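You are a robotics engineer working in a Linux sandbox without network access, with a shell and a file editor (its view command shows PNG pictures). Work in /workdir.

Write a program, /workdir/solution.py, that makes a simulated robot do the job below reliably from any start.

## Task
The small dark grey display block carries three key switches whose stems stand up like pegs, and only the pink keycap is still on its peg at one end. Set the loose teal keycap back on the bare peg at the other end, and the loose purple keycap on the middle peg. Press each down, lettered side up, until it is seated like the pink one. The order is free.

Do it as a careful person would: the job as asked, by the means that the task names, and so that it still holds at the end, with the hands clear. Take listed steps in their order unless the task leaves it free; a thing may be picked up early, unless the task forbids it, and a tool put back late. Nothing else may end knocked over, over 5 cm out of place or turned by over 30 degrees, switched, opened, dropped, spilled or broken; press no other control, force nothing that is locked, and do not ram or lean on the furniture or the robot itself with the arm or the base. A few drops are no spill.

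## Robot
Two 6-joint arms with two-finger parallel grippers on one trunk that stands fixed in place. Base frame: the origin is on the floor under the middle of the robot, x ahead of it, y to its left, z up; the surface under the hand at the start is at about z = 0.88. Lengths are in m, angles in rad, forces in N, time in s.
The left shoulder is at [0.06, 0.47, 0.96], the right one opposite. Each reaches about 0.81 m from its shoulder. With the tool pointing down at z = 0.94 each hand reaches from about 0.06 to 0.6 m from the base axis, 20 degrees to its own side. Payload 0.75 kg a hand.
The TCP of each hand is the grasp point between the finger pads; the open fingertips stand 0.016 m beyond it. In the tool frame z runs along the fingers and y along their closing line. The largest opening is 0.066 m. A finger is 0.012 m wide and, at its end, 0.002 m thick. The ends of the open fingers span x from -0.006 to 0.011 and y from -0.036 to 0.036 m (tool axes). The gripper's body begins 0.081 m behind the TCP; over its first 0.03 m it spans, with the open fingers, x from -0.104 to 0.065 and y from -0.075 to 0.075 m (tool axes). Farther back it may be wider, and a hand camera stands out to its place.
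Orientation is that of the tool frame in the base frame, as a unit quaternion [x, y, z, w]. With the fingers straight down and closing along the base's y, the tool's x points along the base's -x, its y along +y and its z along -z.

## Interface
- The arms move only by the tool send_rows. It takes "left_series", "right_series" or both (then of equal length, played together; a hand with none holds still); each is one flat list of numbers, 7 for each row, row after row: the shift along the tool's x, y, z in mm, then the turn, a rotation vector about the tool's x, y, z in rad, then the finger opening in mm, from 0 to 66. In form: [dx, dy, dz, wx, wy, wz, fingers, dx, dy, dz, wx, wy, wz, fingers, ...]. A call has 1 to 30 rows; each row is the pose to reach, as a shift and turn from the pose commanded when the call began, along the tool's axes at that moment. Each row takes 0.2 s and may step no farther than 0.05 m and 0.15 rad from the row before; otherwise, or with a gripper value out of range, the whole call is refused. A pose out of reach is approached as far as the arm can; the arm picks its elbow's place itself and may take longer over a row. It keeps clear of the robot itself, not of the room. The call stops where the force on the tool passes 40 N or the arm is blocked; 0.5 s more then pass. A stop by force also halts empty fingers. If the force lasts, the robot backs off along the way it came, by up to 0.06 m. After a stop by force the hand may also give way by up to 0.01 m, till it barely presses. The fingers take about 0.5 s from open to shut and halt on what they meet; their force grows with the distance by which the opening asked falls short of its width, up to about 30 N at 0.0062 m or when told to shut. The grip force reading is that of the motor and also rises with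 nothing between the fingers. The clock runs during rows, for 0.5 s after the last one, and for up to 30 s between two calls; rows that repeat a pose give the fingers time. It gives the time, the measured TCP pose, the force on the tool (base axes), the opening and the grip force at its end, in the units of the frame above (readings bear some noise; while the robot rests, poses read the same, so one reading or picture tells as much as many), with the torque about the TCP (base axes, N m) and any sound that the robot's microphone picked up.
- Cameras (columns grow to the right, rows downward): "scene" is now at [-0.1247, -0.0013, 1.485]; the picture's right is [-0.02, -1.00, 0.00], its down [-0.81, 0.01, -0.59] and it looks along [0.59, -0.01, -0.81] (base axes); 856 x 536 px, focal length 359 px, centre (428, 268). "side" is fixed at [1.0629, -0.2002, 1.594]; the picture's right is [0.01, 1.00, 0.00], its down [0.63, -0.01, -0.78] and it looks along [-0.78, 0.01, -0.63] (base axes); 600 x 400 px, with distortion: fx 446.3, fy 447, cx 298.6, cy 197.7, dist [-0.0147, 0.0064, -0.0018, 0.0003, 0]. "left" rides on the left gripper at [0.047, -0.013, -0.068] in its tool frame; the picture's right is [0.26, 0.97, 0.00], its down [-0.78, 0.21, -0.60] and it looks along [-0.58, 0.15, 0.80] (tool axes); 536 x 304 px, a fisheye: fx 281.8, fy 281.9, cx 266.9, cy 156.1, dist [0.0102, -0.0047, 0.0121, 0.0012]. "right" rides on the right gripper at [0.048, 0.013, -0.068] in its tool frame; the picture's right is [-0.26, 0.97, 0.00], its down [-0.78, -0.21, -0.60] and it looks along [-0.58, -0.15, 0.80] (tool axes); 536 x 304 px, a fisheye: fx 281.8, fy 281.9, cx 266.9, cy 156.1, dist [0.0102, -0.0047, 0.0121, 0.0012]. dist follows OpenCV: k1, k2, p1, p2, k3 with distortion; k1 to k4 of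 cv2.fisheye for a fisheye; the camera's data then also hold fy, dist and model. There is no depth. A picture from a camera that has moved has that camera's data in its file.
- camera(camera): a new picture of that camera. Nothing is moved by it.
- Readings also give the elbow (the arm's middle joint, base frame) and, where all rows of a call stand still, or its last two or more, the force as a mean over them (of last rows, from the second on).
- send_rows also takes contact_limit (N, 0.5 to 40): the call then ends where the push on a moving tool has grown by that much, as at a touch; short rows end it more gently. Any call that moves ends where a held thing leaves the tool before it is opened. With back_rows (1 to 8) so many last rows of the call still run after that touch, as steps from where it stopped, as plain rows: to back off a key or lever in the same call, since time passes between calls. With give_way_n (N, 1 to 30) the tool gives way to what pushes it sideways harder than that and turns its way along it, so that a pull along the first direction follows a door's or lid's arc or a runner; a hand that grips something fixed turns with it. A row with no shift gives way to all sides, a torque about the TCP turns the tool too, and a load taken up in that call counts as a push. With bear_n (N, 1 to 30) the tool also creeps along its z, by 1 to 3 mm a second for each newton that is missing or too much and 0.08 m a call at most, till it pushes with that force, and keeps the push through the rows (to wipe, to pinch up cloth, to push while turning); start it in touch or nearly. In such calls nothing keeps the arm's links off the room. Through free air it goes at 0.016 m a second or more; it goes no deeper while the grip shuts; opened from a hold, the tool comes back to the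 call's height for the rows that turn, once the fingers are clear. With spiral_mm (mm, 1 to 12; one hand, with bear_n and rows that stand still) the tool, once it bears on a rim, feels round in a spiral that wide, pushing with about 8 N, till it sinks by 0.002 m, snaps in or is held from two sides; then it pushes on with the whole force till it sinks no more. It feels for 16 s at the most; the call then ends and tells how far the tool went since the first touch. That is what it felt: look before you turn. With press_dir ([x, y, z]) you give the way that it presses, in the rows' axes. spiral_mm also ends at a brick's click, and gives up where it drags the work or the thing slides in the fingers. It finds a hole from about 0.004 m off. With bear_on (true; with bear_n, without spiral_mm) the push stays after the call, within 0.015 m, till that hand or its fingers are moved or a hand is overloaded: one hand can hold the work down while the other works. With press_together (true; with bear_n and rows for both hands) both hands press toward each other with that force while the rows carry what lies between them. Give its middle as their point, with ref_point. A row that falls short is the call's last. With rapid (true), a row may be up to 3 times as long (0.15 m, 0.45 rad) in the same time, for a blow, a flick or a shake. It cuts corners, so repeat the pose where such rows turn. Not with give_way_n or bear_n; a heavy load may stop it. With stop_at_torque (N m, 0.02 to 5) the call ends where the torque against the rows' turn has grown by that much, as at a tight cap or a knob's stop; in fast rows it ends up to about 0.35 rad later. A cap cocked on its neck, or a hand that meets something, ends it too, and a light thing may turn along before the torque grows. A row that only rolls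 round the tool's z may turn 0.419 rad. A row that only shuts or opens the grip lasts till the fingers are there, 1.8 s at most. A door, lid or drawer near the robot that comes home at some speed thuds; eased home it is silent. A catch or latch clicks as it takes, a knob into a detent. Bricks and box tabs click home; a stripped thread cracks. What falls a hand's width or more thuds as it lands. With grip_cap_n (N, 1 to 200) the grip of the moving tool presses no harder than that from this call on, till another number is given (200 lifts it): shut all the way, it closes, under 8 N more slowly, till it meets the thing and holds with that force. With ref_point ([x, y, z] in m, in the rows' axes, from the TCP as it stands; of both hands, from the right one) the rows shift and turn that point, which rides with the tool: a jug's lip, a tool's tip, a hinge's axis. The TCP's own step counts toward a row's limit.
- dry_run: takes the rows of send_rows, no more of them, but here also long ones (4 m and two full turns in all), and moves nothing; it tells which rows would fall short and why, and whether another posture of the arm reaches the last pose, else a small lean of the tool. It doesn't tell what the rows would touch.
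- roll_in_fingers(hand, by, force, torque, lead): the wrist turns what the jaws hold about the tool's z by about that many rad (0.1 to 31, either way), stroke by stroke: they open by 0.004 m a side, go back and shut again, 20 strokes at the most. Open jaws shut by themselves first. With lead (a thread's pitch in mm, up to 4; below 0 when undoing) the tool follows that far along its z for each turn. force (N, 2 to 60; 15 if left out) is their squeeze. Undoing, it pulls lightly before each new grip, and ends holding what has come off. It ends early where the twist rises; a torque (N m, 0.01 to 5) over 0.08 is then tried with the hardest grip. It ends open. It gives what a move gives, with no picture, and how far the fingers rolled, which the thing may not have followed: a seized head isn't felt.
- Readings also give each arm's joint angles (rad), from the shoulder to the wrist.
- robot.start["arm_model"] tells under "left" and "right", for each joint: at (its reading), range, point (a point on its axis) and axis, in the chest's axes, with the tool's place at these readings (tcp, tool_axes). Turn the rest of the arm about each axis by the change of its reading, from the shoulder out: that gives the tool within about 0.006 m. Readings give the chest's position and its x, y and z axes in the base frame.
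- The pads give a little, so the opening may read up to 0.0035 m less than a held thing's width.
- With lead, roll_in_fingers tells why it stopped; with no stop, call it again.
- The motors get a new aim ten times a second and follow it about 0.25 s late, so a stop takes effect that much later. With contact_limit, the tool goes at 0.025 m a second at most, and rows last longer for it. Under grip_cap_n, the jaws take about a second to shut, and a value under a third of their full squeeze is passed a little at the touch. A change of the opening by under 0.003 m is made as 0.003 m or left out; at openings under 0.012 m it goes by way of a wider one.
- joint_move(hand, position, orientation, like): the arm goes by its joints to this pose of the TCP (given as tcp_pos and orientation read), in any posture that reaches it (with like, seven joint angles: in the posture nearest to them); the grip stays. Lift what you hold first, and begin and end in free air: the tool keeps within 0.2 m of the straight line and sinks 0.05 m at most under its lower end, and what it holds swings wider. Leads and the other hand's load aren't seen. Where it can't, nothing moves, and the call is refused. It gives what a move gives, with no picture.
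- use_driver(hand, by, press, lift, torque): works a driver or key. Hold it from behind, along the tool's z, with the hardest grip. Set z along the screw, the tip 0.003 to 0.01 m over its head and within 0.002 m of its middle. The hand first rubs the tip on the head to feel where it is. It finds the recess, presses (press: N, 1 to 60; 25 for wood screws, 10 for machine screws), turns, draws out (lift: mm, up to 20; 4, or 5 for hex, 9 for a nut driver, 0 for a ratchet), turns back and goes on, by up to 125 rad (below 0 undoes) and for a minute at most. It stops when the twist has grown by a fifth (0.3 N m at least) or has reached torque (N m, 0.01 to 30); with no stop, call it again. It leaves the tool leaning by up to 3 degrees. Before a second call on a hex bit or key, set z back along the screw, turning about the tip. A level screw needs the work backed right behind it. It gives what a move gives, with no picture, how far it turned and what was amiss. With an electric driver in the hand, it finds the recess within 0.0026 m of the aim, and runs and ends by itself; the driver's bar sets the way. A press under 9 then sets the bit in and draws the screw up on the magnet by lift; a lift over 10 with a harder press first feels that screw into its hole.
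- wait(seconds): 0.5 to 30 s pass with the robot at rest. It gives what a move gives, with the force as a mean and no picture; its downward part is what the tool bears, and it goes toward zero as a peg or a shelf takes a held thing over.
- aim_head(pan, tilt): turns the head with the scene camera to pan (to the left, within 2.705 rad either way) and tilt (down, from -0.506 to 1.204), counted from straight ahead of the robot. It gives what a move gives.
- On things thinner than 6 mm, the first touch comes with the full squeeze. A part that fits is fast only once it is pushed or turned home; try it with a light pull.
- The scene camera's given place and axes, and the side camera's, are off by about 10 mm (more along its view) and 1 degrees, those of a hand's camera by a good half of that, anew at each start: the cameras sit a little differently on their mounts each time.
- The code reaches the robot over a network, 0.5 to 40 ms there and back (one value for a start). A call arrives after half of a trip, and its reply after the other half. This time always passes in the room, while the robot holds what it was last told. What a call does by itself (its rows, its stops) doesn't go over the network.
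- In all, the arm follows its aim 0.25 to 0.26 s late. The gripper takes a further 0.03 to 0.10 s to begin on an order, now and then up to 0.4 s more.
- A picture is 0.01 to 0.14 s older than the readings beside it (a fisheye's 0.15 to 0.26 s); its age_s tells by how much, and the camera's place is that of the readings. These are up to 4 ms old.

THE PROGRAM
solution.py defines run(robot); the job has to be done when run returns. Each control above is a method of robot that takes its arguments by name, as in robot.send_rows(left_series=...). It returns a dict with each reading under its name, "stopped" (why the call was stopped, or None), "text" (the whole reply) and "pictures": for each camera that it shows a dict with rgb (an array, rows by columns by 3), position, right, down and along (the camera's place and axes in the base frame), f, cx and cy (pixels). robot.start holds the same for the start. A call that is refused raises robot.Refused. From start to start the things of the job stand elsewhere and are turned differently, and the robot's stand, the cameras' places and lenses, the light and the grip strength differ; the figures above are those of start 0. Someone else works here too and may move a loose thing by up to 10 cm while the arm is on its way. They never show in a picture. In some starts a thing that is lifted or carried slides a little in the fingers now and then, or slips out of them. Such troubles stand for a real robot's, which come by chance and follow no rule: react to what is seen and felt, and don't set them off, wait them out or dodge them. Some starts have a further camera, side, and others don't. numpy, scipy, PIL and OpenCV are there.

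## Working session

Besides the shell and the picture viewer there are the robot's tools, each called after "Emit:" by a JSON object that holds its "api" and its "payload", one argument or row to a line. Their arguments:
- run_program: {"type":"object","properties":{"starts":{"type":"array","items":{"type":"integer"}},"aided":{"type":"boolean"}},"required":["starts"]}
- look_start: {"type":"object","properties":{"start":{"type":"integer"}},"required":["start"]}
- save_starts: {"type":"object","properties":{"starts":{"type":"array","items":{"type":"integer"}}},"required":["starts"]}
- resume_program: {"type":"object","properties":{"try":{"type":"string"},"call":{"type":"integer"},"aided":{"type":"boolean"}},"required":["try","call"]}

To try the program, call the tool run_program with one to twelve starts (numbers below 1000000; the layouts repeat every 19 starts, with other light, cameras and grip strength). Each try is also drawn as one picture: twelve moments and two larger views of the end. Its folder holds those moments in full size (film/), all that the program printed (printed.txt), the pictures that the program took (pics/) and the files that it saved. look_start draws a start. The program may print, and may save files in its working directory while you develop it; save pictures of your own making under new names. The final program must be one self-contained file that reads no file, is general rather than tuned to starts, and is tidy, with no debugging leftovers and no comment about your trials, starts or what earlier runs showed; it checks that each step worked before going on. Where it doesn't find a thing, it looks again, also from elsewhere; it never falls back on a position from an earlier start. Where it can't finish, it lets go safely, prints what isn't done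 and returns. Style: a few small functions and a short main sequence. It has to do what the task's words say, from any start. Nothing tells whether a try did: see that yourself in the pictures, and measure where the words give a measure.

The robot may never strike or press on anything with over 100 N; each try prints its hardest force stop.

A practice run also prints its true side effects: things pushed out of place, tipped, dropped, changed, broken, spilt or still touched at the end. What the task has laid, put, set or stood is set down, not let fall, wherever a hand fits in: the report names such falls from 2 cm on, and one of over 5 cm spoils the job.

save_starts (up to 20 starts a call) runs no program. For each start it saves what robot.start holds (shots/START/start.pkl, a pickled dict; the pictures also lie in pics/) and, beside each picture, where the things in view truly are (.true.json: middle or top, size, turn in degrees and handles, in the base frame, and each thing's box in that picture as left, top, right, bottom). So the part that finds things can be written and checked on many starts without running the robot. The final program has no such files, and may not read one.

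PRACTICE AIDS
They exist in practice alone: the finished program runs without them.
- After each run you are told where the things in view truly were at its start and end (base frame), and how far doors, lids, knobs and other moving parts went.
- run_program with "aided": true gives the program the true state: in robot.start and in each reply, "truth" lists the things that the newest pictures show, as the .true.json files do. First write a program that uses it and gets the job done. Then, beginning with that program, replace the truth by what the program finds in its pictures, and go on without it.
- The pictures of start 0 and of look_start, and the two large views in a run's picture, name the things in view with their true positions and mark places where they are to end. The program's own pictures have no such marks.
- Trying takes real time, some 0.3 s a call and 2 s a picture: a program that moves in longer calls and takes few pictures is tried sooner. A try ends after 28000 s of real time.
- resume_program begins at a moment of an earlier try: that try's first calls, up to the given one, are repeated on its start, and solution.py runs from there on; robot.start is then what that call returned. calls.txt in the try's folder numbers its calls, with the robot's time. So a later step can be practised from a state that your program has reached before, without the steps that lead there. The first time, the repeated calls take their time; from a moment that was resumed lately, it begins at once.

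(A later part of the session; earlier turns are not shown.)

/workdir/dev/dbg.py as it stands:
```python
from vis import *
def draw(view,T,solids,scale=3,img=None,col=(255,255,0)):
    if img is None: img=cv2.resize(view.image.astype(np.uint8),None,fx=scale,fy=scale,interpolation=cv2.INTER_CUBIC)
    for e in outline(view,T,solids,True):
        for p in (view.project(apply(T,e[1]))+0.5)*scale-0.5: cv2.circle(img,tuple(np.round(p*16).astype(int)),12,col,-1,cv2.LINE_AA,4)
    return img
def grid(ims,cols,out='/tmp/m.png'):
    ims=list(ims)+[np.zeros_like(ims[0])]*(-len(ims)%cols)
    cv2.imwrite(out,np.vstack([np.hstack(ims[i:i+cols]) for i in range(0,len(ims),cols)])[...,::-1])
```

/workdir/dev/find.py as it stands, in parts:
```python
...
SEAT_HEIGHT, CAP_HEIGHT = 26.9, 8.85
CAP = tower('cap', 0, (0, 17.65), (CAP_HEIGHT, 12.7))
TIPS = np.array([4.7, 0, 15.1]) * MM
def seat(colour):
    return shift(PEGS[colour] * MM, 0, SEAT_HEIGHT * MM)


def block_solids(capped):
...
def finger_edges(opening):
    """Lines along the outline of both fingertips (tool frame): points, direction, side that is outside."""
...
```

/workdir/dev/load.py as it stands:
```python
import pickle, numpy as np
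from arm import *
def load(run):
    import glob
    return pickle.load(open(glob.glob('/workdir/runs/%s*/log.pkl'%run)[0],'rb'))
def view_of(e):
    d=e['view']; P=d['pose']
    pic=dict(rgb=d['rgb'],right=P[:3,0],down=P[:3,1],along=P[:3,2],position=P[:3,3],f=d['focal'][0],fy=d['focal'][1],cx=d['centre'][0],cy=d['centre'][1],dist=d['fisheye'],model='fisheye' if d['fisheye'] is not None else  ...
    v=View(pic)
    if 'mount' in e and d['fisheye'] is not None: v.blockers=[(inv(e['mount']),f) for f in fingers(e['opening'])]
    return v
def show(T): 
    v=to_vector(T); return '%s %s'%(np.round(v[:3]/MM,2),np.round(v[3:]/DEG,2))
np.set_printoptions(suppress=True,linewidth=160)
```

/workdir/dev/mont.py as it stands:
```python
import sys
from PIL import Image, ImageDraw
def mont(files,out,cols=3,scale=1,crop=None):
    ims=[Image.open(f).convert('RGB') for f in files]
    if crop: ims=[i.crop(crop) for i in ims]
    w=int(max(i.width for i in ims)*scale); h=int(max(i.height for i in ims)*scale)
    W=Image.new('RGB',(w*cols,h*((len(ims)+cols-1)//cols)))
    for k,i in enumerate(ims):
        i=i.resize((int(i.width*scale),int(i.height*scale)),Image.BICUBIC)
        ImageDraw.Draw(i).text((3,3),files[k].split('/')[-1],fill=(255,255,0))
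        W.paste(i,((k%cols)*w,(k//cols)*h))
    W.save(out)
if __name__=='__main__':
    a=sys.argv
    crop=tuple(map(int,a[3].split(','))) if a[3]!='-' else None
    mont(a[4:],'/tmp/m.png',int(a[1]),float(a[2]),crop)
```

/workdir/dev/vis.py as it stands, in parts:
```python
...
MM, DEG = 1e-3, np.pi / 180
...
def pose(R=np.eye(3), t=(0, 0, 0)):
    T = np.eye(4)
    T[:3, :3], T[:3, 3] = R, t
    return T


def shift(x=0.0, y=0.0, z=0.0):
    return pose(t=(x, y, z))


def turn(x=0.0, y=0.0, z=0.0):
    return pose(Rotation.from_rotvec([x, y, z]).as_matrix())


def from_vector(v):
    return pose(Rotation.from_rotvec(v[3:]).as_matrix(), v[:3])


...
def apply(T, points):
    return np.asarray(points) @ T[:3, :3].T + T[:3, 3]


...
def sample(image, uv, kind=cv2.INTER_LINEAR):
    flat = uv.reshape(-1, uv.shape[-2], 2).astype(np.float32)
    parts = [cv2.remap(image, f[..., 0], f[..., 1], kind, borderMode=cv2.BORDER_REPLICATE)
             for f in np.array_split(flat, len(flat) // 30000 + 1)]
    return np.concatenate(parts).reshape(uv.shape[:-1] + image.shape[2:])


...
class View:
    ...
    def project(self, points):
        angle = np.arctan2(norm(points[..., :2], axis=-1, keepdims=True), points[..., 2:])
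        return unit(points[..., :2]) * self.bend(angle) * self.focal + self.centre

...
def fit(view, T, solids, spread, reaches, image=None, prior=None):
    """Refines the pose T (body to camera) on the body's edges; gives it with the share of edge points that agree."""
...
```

View /tmp/m.png

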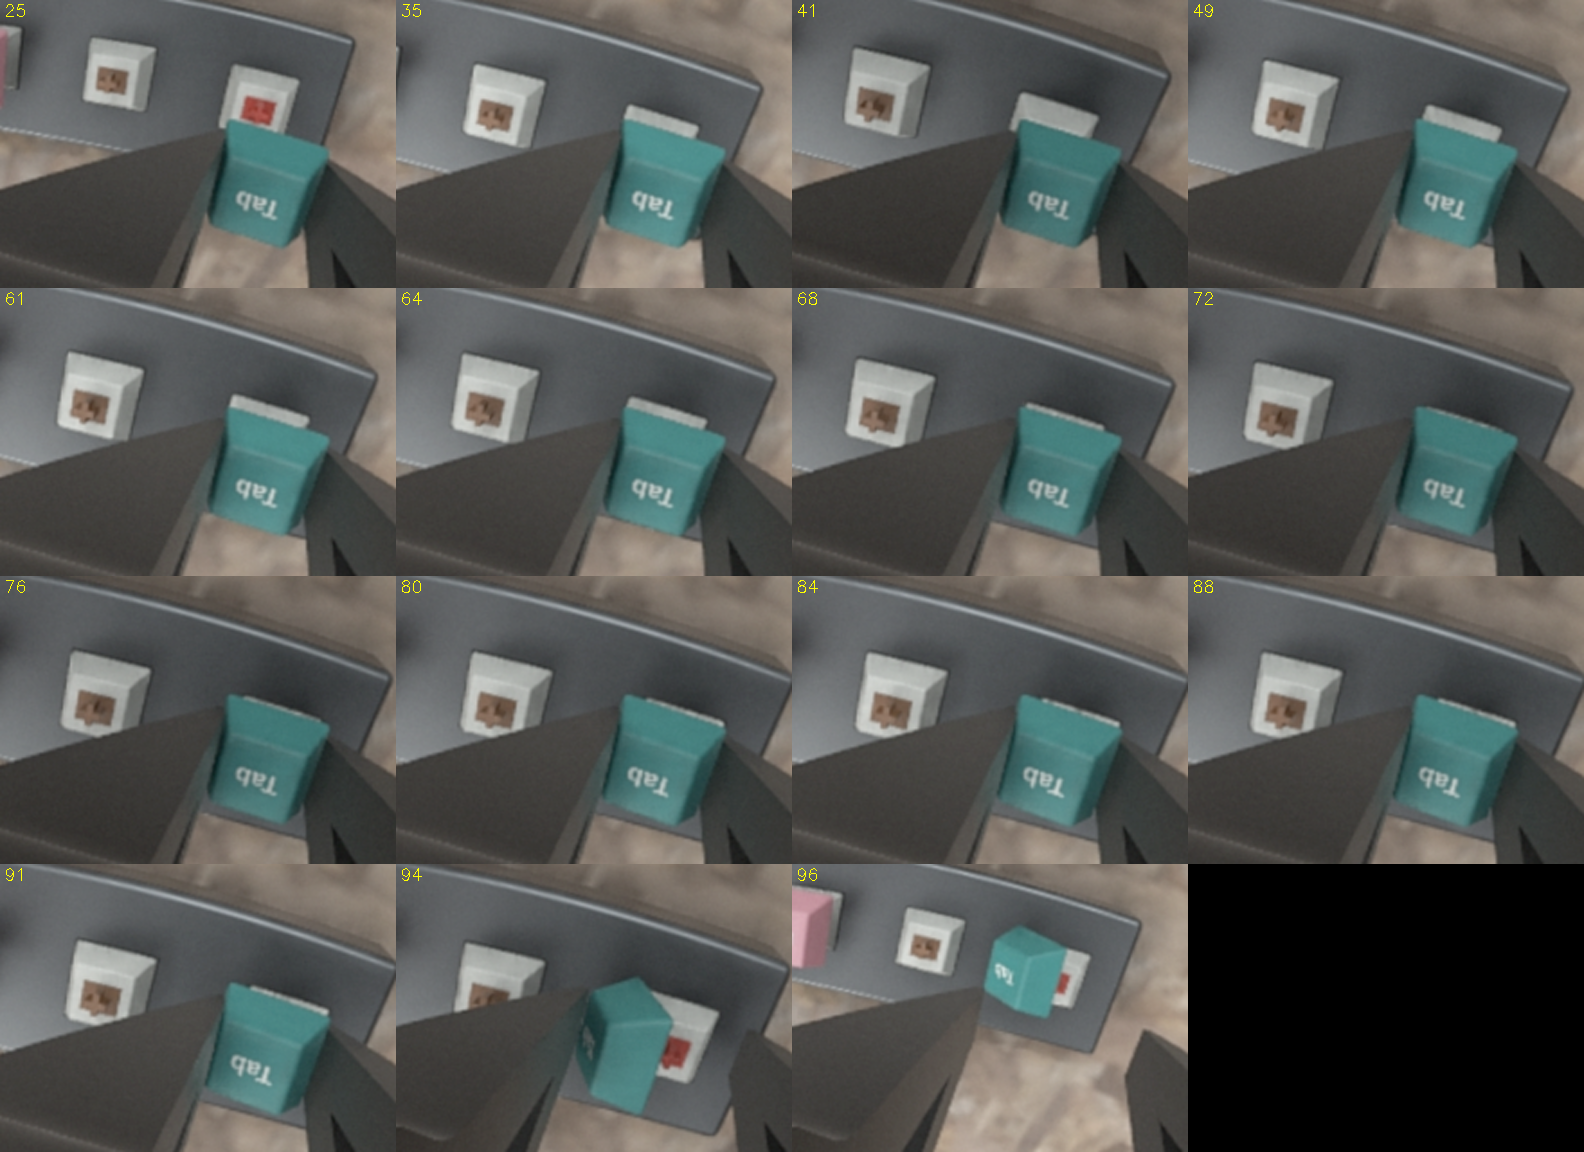

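```bash
cd /workdir/dev; cat > t5.py <<'EOF'
from load import *
from dbg import *
L=load('008')
ims=[]
for i in (19,22,61,64):
    e=L[i]; v=view_of(e)
    v.image=np.clip(255*(v.image/255)**0.6,0,255)
    if i>22:
        r=L[i+1]
        img=draw(v,inv(e['mount'])@r['held'],[CAP],7,col=(255,0,0))
        img=draw(v,inv(v.pose)@r['block'],block_solids(['pink']),7,img)
    else: img=draw(v,inv(e['mount'])@inv(turn(y=np.pi)@shift(*-TIPS)),[CAP],7,col=(255,0,0))
    for p,d,s in finger_edges(e['opening']):
        for u in (v.project(apply(inv(e['mount']),p))+.5)*7: cv2.circle(img,tuple(u.astype(int)),2,(0,0,255),-1)
    ims.append(img[55*7:165*7,220*7:335*7])
grid(ims,2)
EOF
python3 t5.py
```

```text
(no output)
```

View /tmp/m.png

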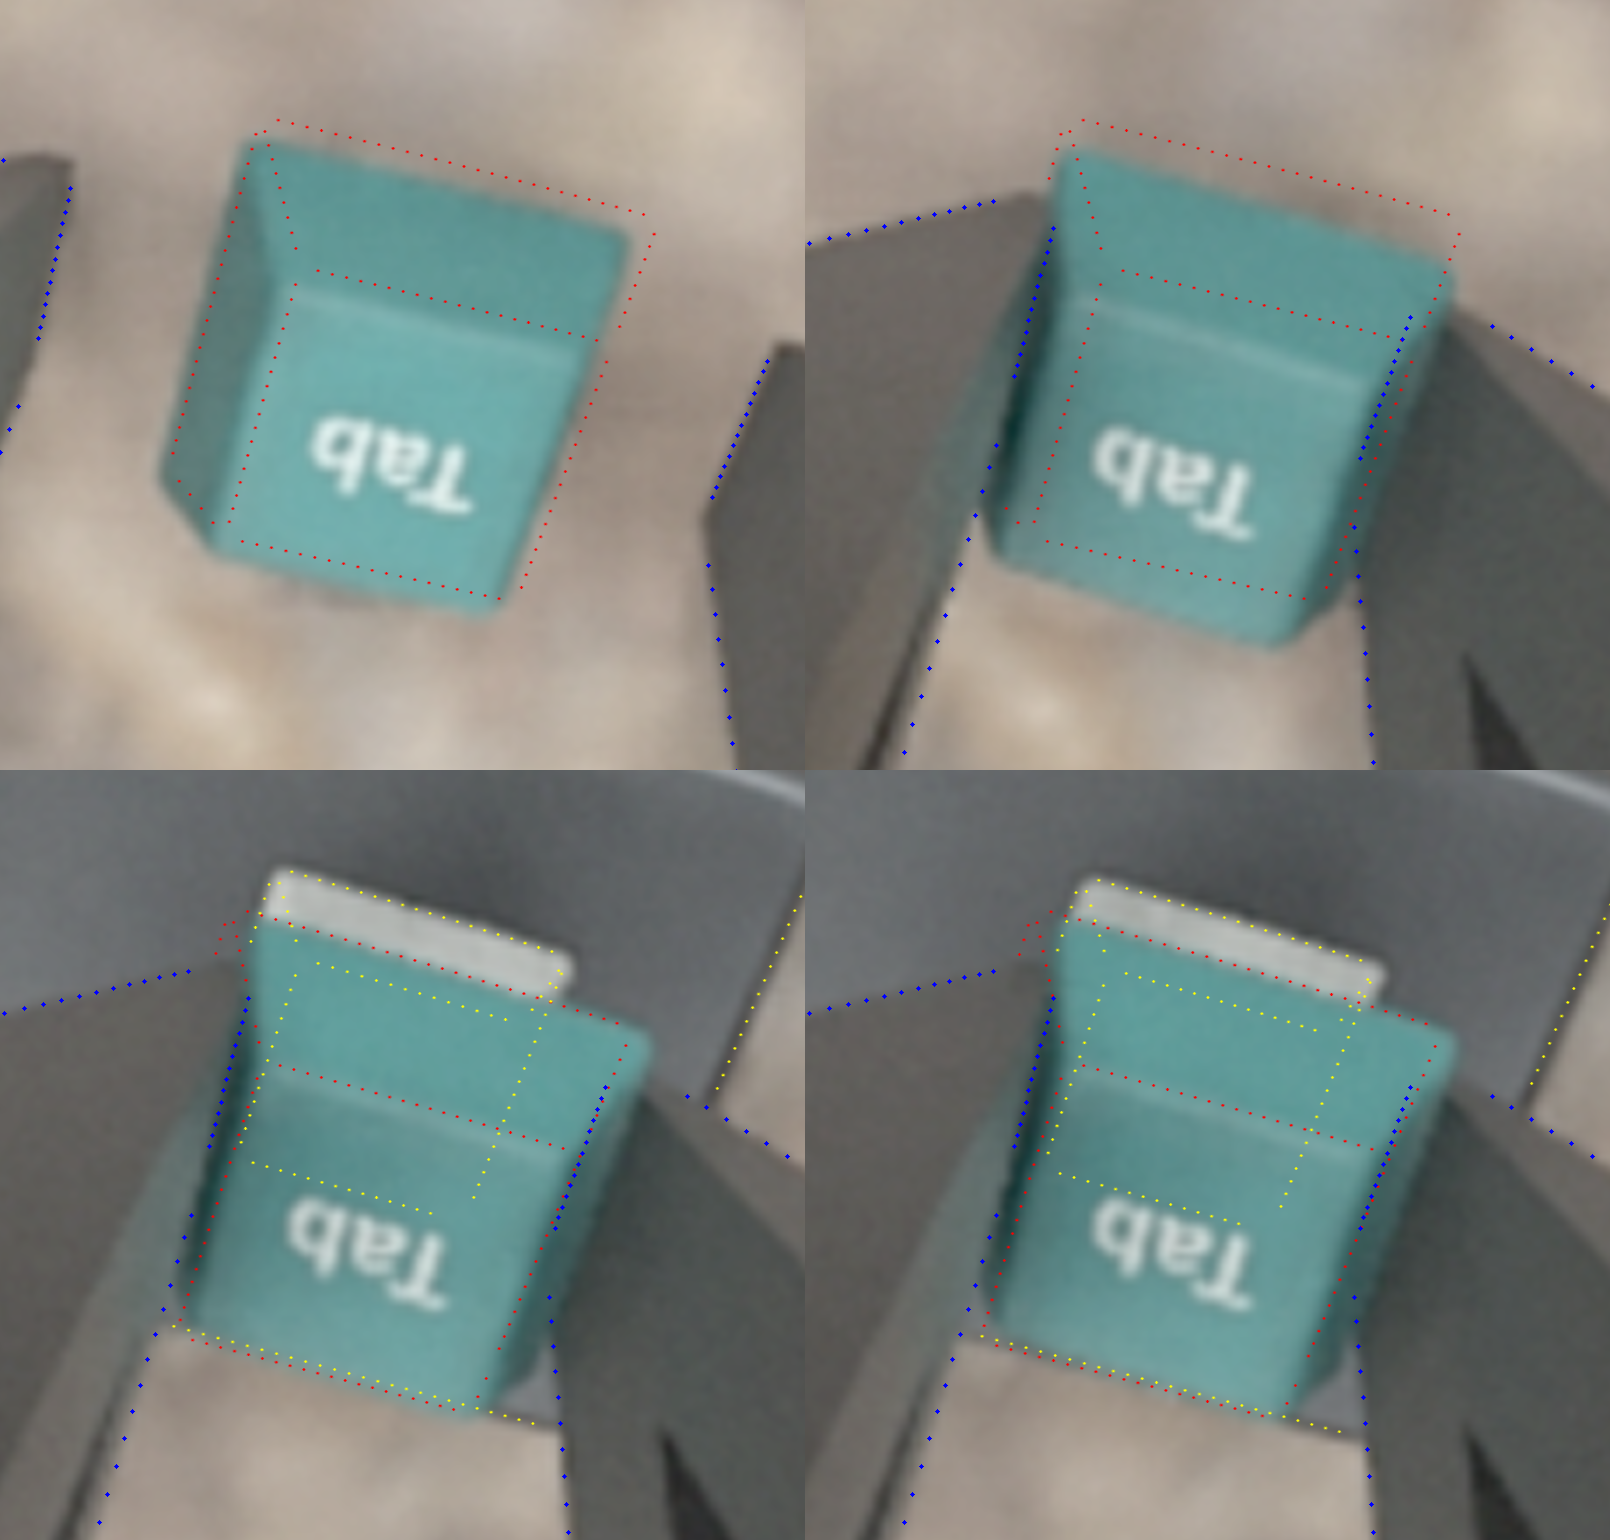

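```bash
cd /workdir; grep -n "48.9\|50.5" runs/008_start1/calls.txt; cat > solution.py <<'EOF'
import numpy as np
def say(r):
    print(r['clock'], r['left_tcp_pos'], r['left_ft_force'], r['left_opening'], r['stopped'], {k:v for k,v in r.items() if not k.startswith(('left','right','chest','head')) and k not in ('pictures','truth','text','clock','stopped','arm_model')})
def run(robot):
    print(list(robot.start.keys()))
    r=robot.send_rows(left_series=[0,0,0,0,0,0,0]*5,bear_n=15,spiral_mm=3); say(r); print(r['text'][-500:])
    robot.camera(camera='left')
    r=robot.send_rows(left_series=[0,0,0,0,0,0,28]*5); say(r)
    robot.camera(camera='left')
    r=robot.send_rows(left_series=[0,0,-20,0,0,0,28,0,0,-40,0,0,0,28]); say(r)
    robot.camera(camera='left')
EOF
```

```text
35:35 48.9 s send_rows
36:36 48.9 s camera
37:37 50.5 s send_rows
38:38 50.5 s camera
50:50 59.4 s camera
```

Emit:
{"api": "resume_program", "payload": {
  "try": "008_start1",
  "call": 35
}}

```text
start 1: the program ran to its end; ended at 69 s after 6 calls; force stops 0; side effects: cap holder/cap tipped; picture: runs/009_start1/film.png
truly, at the start (base frame, m): keycap display block middle [0.319, 0.061, 0.893], turned -79.0 degrees; keycap middle [0.325, 0.03, 0.911], turned -79.0 degrees; keycap middle [0.38, -0.07, 0.884], turned -90.0 degrees; keycap middle [0.4, 0.15, 0.884], turned -90.0 degrees; divider strip middle [0.65, 0.193, 0.881], turned -91.0 degrees; red test key middle [0.55, -0.386, 0.915], slid to -0.0 (shut 0.0, open 0.004)
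truly, at the end (base frame, m): keycap display block middle [0.321, 0.064, 0.893], turned -79.0 degrees; keycap middle [0.306, 0.09, 0.906], turned -71.0 degrees; keycap middle [0.327, 0.032, 0.911], turned -79.0 degrees; keycap middle [0.38, -0.07, 0.884], turned -90.0 degrees; red test key middle [0.55, -0.386, 0.915], slid to -0.0 (shut 0.0, open 0.004); yellow test key middle [0.55, -0.41, 0.915], slid to -0.0 (shut 0.0, open 0.004); green test key middle [0.55, -0.434, 0.915], slid to -0.0 (shut 0.0, open 0.004); blue test key middle [0.55, -0.458, 0.915], slid to -0.0 (shut 0.0, open 0.004); key tester middle [0.58, -0.43, 0.894], turned -90.0 degrees; key tester switch middle [0.598, -0.474, 0.908], turned to 9.0 degrees (shut 9.0, open -9.0); red-stem key switch middle [0.584, -0.562, 0.892], turned -91.0 degrees; number-pad switch plate middle [0.7, 0.044, 0.881], turned -89.0 degrees; divider strip middle [0.65, 0.193, 0.881], turned -91.0 degrees; switch tray middle [0.565, -0.6, 0.889], turned -88.0 degrees; blue-stem key switch middle [0.546, -0.64, 0.892], turned -71.0 degrees; keycap middle [0.667, -0.571, 0.888], turned -82.0 degrees
truly, parts that move: red test key slides from 0 (shut) to 4 (open) mm: -0 at the start, -0 to -0 on the way, -0 at the end; blue test key slides from 0 (shut) to 4 (open) mm: -0 at the start, -0 to -0 on the way, -0 at the end; yellow test key slides from 0 (shut) to 4 (open) mm: -0 at the start, -0 to -0 on the way, -0 at the end; green test key slides from 0 (shut) to 4 (open) mm: -0 at the start, -0 to -0 on the way, -0 at the end; key tester switch turns from 9 (shut) to -9 (open) degrees: 9 at the start, 9 to 9 on the way, 9 at the end
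['stopped', 'text', 'clock', 'left_tcp_pos', 'left_orientation', 'left_ft_force', 'left_moment', 'left_opening', 'left_gripper_force', 'left_joint angles', 'left_elbow', 'right_tcp_pos', 'right_orientation', 'right_ft_force', 'right_moment', 'right_opening', 'right_gripper_force', 'right_joint angles', 'right_elbow', "left joints allow a turn about the tool's z of", 'chest position', 'chest axes', 'head pan, tilt', 'pictures', 'arm_model']
66.6 [0.3186, 0.0931, 0.9161] [-4.2, 10.5, 12.3] 0.016 None {'the left tool went since the first touch': [-0.0009, -0.0007, -0.0015]}
_mean force: [2.2, 1.21, -0.08]
right_moment: [-0.02, -0.03, -0.01]
right_opening: 0.0659
right_gripper_force: 0.1
right_joint angles: [0.463, -0.211, 0.0, 1.819, 0.014, 1.508, 0.463]
right_elbow: [0.056, -0.4722, 1.2662]
left joints allow a turn about the tool's z of: [4.189, -1.745]
the left tool went since the first touch: [-0.0009, -0.0007, -0.0015]
chest position: [-0.0001, 0.0002, 0.9601]
chest axes: [[1.0, 0.0, 0.0001], [0.0, 1.0, 0.0], [-0.0001, 0.0, 1.0]]
head pan, tilt: [-0.222, 0.853]
68.4 [0.3183, 0.0934, 0.9106] [-2.2, 4.5, 7.9] 0.0278 None {}
69.3 [0.3141, 0.0977, 0.9247] [-0.6, 1.6, -8.7] 0.028 None {}
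```

```bash
cd /workdir; ls runs/009_start1/pics runs/009_start1/film; python3 dev/mont.py 3 2.2 130,10,370,190 $(ls runs/009_start1/pics/*left.png | tail -3)
```

```text
runs/009_start1/film:
00_0s.png
01_7s.png
02_14s.png
03_20s.png
04_26s.png
05_32s.png
06_32s.png
07_38s.png
08_44s.png
09_49s.png
10_67s.png
11_69s.png

runs/009_start1/pics:
047_left.json
047_left.png
049_left.json
049_left.png
051_left.json
051_left.png
```

View /tmp/m.png

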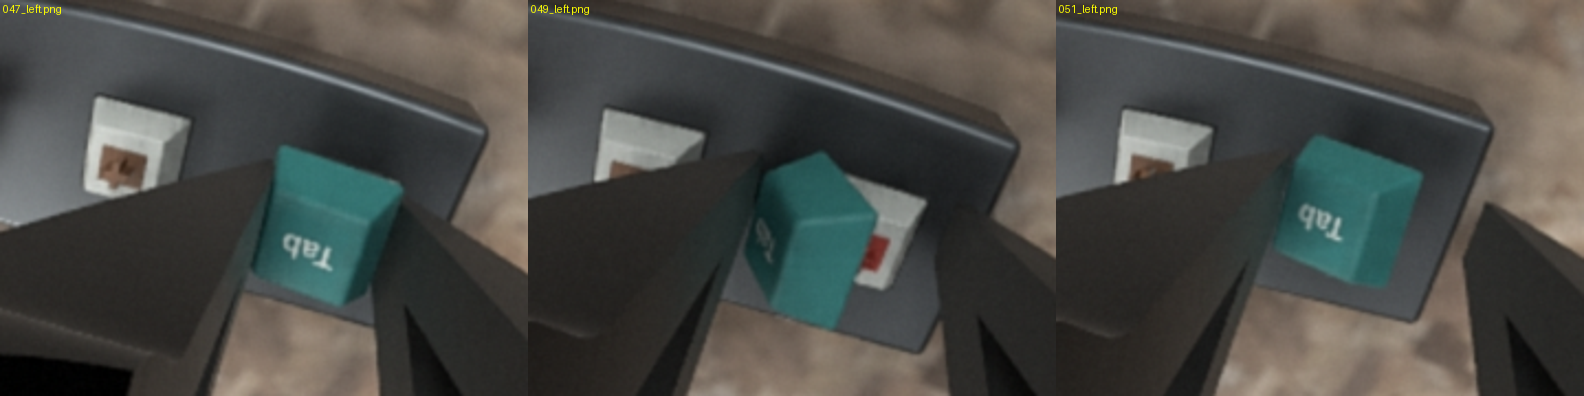

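View /workdir/runs/009_start1/film.png

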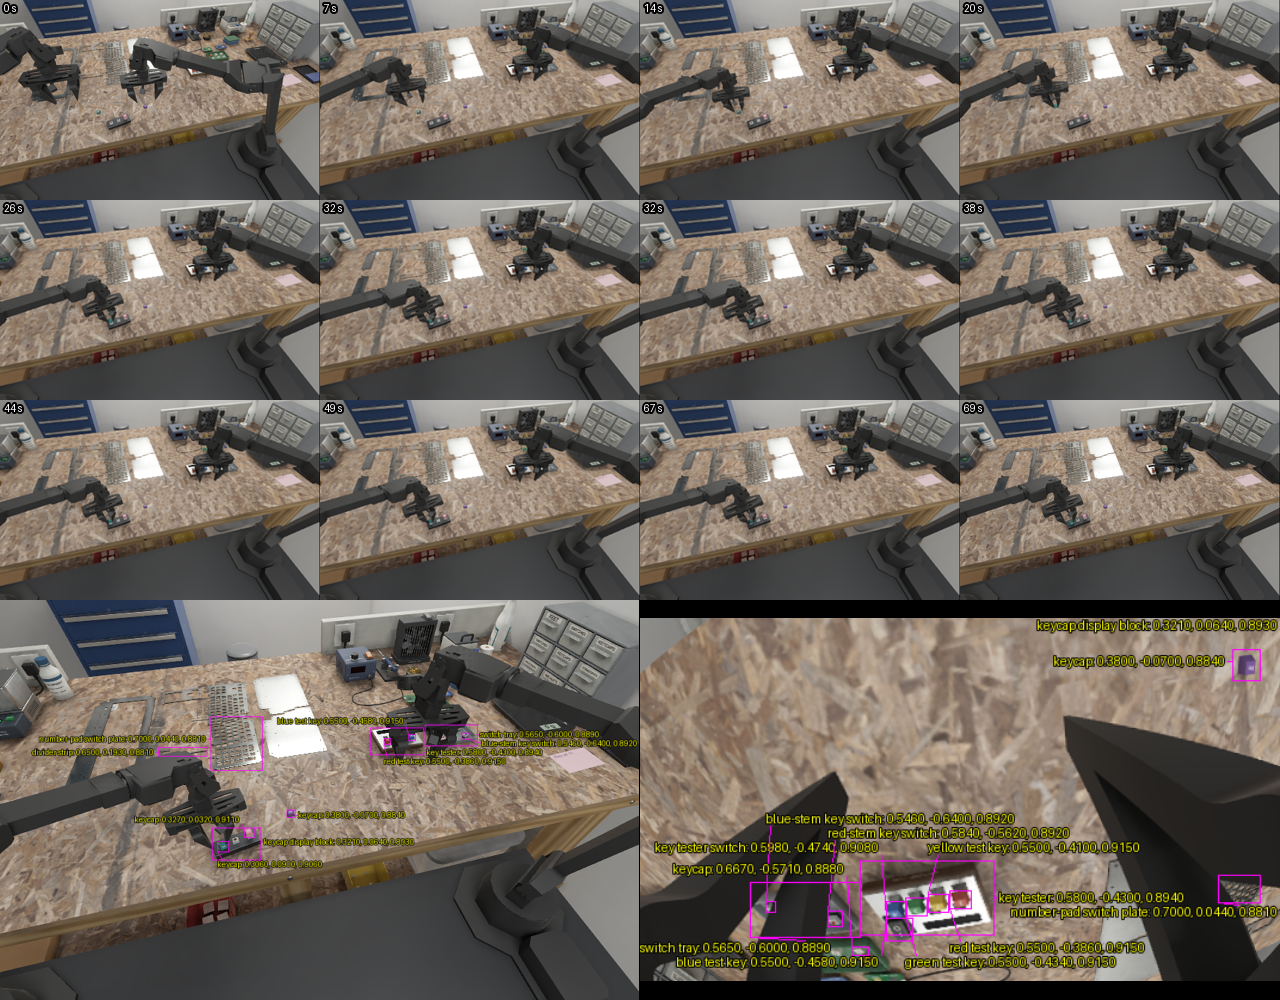

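```bash
cd /workdir/dev; cat > t6.py <<'EOF'
from load import *
from dbg import *
ims=[]
for run,i,c in (('008',25,(274,71)),('008',64,(180,78)),('008',88,(183,85)),('007',37,(284,70)),('007',43,(267,152)),('007',40,(263,145))):
    e=load(run)[i]; im=e['view']['rgb'][c[1]-22:c[1]+22,c[0]-22:c[0]+22]
    ims.append(cv2.resize((255*(im/255)**.8).astype(np.uint8),None,fx=12,fy=12,interpolation=cv2.INTER_LANCZOS4))
grid(ims,3)
EOF
python3 t6.py
```

```text
(no output)
```

View /tmp/m.png

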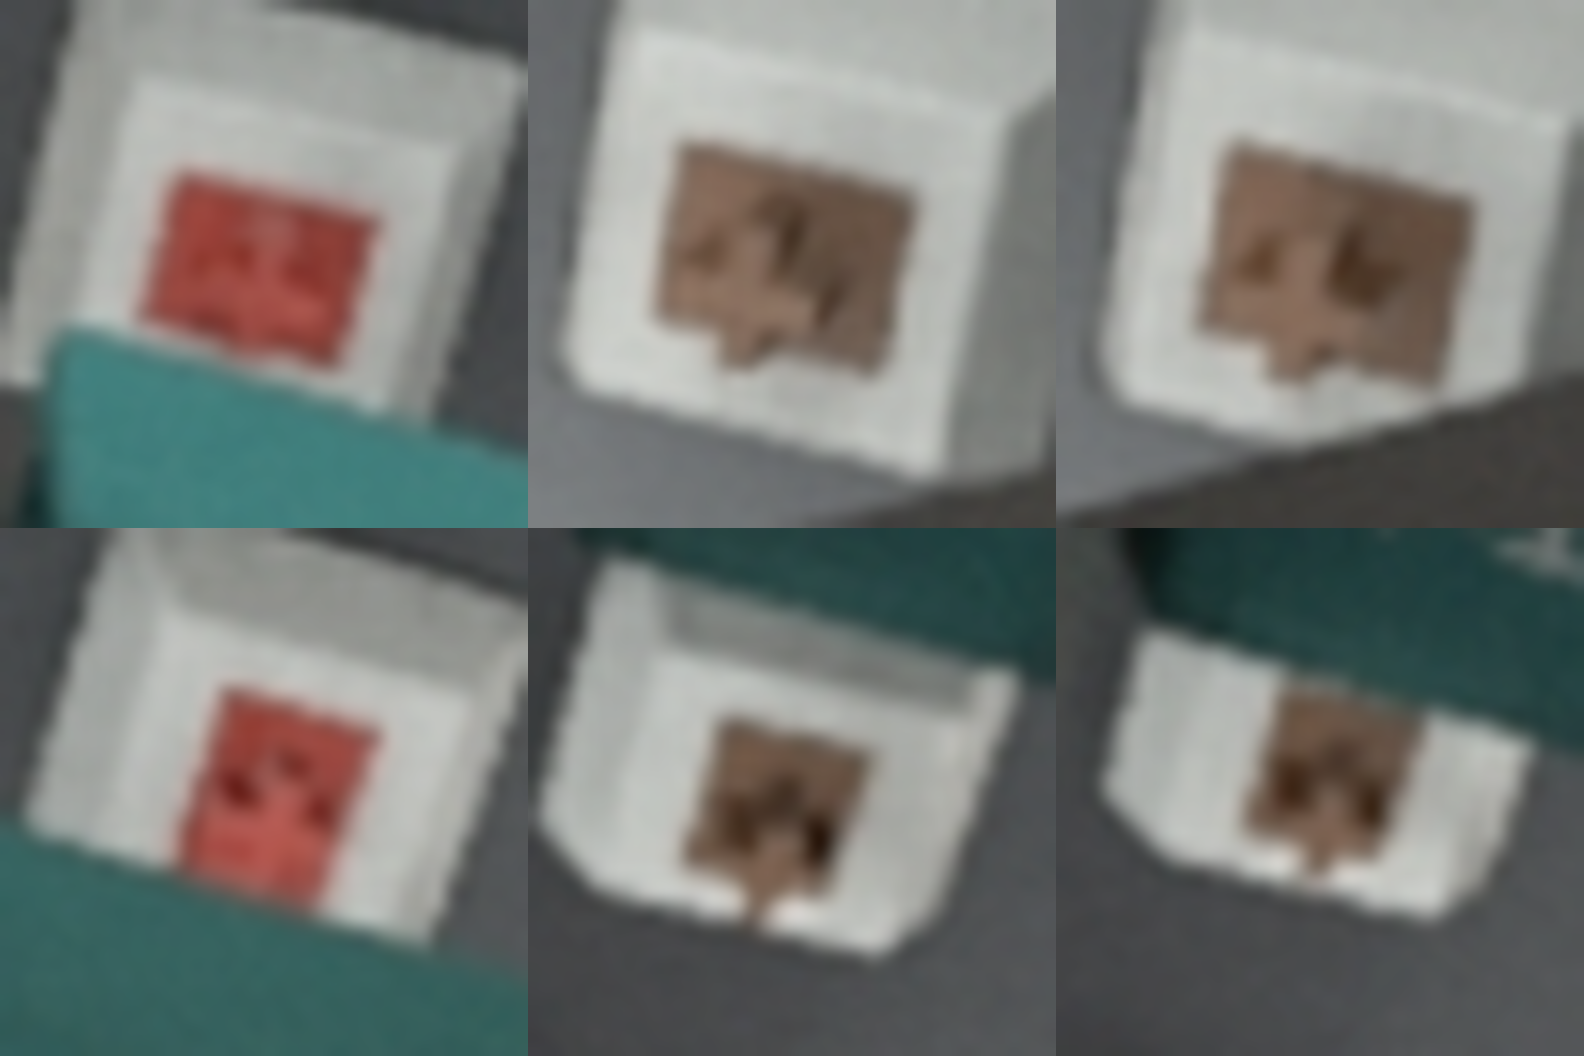

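```bash
cd /workdir/dev; cat > t7.py <<'EOF'
from load import *
from dbg import *
from scipy.optimize import least_squares
GR=turn(y=np.pi)@shift(*-TIPS)
def band(v):
    g=np.log(v.image[...,0]+10)
    return cv2.GaussianBlur(g,(0,0),.8)-cv2.GaussianBlur(g,(0,0),2.0)
def run(name,i0,idx):
    L=load(name); e=L[i0]; v0=view_of(e)
    T0=inv(v0.pose)@L[i0+1]['T']
    g=np.arange(-4.6,4.61,.3); P=MM*np.array([(x,y,CAP_HEIGHT) for x in g for y in g])
    ref=sample(band(v0),v0.project(apply(T0,P))[None],cv2.INTER_CUBIC)[0]; ref=(ref-ref.mean())/ref.std()
    T=T0; print(name,'before',show(GR@e['mount']@T0))
    for i in idx:
        v=view_of(L[i]); b=band(v)
        from scipy.ndimage import map_coordinates, spline_filter
        bs=spline_filter(b)
        def f(x):
            uv=v.project(apply(T0@from_vector(np.r_[x[:3]*MM,0,0,x[3]*DEG]),P))
            s=map_coordinates(bs,uv.T[::-1],prefilter=False); return (s-s.mean())/s.std()-ref
        best=min((least_squares(f,[a,b_,0,0],diff_step=None,x_scale=1) for a in (-1.5,0,1.5) for b_ in (-1,0,1)),key=lambda s:s.cost)
        T=T0@from_vector(np.r_[best.x[:3]*MM,0,0,best.x[3]*DEG])
        out='%d %s ncc %.3f'%(i,show(GR@e['mount']@T),1-best.cost/len(P))
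        if i+1<len(L) and L[i+1]['tag']=='rel':
            s=L[i+1]['block']@seat('teal')@turn(z=np.pi/2); out+=' rel '+show(inv(s)@v.pose@T)+' tip %.1f'%((inv(s)@L[i]['tool']@inv(GR))[2,3]/MM)
        print(out)
run('007',23,(26,28,30,35,37,40,43))
run('008',19,(22,25,35,41,49,61,64,68,72,76,80,84,88,91))
EOF
python3 t7.py
```

```text
007 before [-0.54 -0.62 -0.09] [ 0.08 -0.47  0.26]
26 [-0.52 -1.19  1.87] [ 0.09 -0.47 -3.01] ncc 0.959
28 [-0.54 -1.2   1.95] [ 0.09 -0.47 -2.97] ncc 0.961
30 [-0.54 -1.2   1.87] [ 0.09 -0.47 -2.95] ncc 0.961
35 [-0.54 -1.21  1.9 ] [ 0.09 -0.47 -2.94] ncc 0.961
37 [-0.54 -1.22  1.93] [ 0.09 -0.47 -3.07] ncc 0.952
40 [-0.44 -1.19  1.75] [ 0.09 -0.47 -3.13] ncc 0.950
43 [-0.59 -1.25  2.02] [ 0.09 -0.47 -2.88] ncc 0.953
008 before [ 0.98 -0.51  0.06] [ 0.16 -0.85  0.42]
22 [ 0.56 -1.61  2.76] [ 0.19 -0.84 -3.74] ncc 0.957
25 [ 0.54 -1.62  2.77] [ 0.19 -0.84 -3.82] ncc 0.955 rel [ 2.99  0.35 23.54] [-1.08  0.86 -5.35] tip 20.8
35 [ 0.56 -1.63  2.76] [ 0.19 -0.84 -3.7 ] ncc 0.955 rel [-3.13 -1.18 11.67] [-0.13  0.59 -0.65] tip 8.9
41 [ 0.64 -1.62  2.61] [ 0.19 -0.84 -3.71] ncc 0.955 rel [0.46 0.96 3.76] [-1.24 -4.83 -0.75] tip 1.1
49 [ 0.62 -1.63  2.65] [ 0.19 -0.84 -3.71] ncc 0.957 rel [-1.06 -1.75  5.4 ] [-0.92 -0.51 -0.46] tip 2.7
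61 [ 0.68 -1.64  2.56] [ 0.19 -0.84 -3.8 ] ncc 0.958 rel [-0.91 -0.76  3.91] [-0.88  0.55 -1.26] tip 1.3
64 [ 0.67 -1.63  2.57] [ 0.19 -0.84 -3.76] ncc 0.956 rel [-1.07 -1.02  3.06] [-0.34  0.32 -1.07] tip 0.5
68 [ 0.7  -1.64  2.49] [ 0.19 -0.84 -3.9 ] ncc 0.958 rel [-1.32 -1.36  0.69] [-0.78  0.88 -1.19] tip -1.8
72 [ 0.62 -1.69  2.62] [ 0.19 -0.84 -3.97] ncc 0.959 rel [-1.82 -2.03  0.25] [-0.89  0.86 -1.23] tip -2.4
76 [ 0.64 -1.7   2.57] [ 0.2  -0.84 -4.02] ncc 0.960 rel [-1.54 -3.09 -0.12] [-1.03  0.89 -1.32] tip -2.7
80 [ 0.72 -2.32  2.86] [ 0.21 -0.84 -5.71] ncc 0.943 rel [-1.2  -4.85 -0.65] [-0.82  0.87 -3.03] tip -3.5
84 [ 0.86 -2.38  2.7 ] [ 0.21 -0.84 -6.45] ncc 0.948 rel [-1.07 -4.81 -1.15] [-0.77  0.85 -3.76] tip -3.9
88 [ 0.87 -2.44  2.72] [ 0.21 -0.84 -6.56] ncc 0.945 rel [-0.91 -4.78 -1.46] [-0.58  0.97 -3.9 ] tip -4.2
91 [ 0.82 -2.45  2.81] [ 0.21 -0.84 -6.55] ncc 0.944 rel [-0.95 -5.06 -0.88] [-0.86  0.81 -4.04] tip -3.7
```

```bash
cd /workdir/dev; cat > t8.py <<'EOF'
from load import *
from dbg import *
GR=turn(y=np.pi)@shift(*-TIPS)
ims=[]
for name,idx in (('007',(26,28,43)),('008',(22,61,84))):
    L=load(name)
    for i in idx:
        e=L[i]; v=view_of(e); v.blockers=[]
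        res=[]
        for roll in (0,5,10,15):
            T=inv(e['mount'])@inv(GR)@shift(0,0,roll*.18*MM)@turn(x=roll*DEG)
            T,a=fit(v,T,[CAP],np.r_[2*MM,1*MM,2*MM,5*DEG,3*DEG,2*DEG],(4,2.5,2,1.5))
            res.append((a,T)); print(name,i,roll,show(GR@e['mount']@T),round(a,2))
        T=max(res,key=lambda r:r[0])[1]
        v.image=np.clip(255*(v.image/255)**0.6,0,255)
        ims.append(draw(v,T,[CAP],6,col=(255,0,0))[62*6:155*6,235*6:323*6])
grid(ims,3)
EOF
python3 t8.py
```

```text
007 26 0 [-0.29  0.12  1.09] [8.56 3.89 0.83] 0.8
007 26 5 [-0.33  0.11  1.15] [8.67 3.92 0.87] 0.8
007 26 10 [-0.32  0.11  1.15] [8.68 3.89 0.89] 0.81
007 26 15 [-0.39  0.09  1.25] [8.76 4.03 0.99] 0.81
007 28 0 [-0.32  0.11  1.17] [8.41 3.79 0.74] 0.83
007 28 5 [-0.35  0.1   1.23] [8.47 3.81 0.73] 0.81
007 28 10 [-0.34  0.11  1.21] [8.52 3.8  0.76] 0.82
007 28 15 [-0.35  0.1   1.23] [8.6  3.73 0.91] 0.83
007 43 0 [-0.26  0.09  1.26] [8.3  1.05 0.82] 0.66
007 43 5 [-0.28  0.09  1.32] [9.72 1.28 1.41] 0.62
007 43 10 [-0.34  0.13  1.48] [11.79  1.11  2.26] 0.6
007 43 15 [-0.35  0.14  1.49] [12.    1.08  2.3 ] 0.6
008 22 0 [0.95 0.03 1.78] [10.03  3.43  0.81] 0.78
008 22 5 [0.97 0.03 1.74] [9.92 3.41 0.75] 0.75
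008 22 10 [0.94 0.03 1.79] [10.22  3.42  0.83] 0.76
008 22 15 [0.88 0.03 1.91] [10.51  3.45  0.81] 0.73
008 61 0 [-0.6   0.42  0.08] [10.85  0.79  1.15] 0.58
008 61 5 [-0.63  0.41  0.16] [10.96  0.89  1.18] 0.57
008 61 10 [-3.78 -2.26  9.22] [11.98  0.34  1.18] 0.48
008 61 15 [0.96 0.13 1.52] [10.65  3.78  1.5 ] 0.74
008 84 0 [1.05 0.49 1.21] [-1.34 -1.83 -0.41] 0.46
008 84 5 [0.57 0.39 1.87] [5.51 2.82 0.8 ] 0.58
008 84 10 [0.4  0.21 1.93] [14.37  3.29  1.33] 0.67
008 84 15 [-0.19 -0.35  4.1 ] [15.71  1.24  0.5 ] 0.64
```

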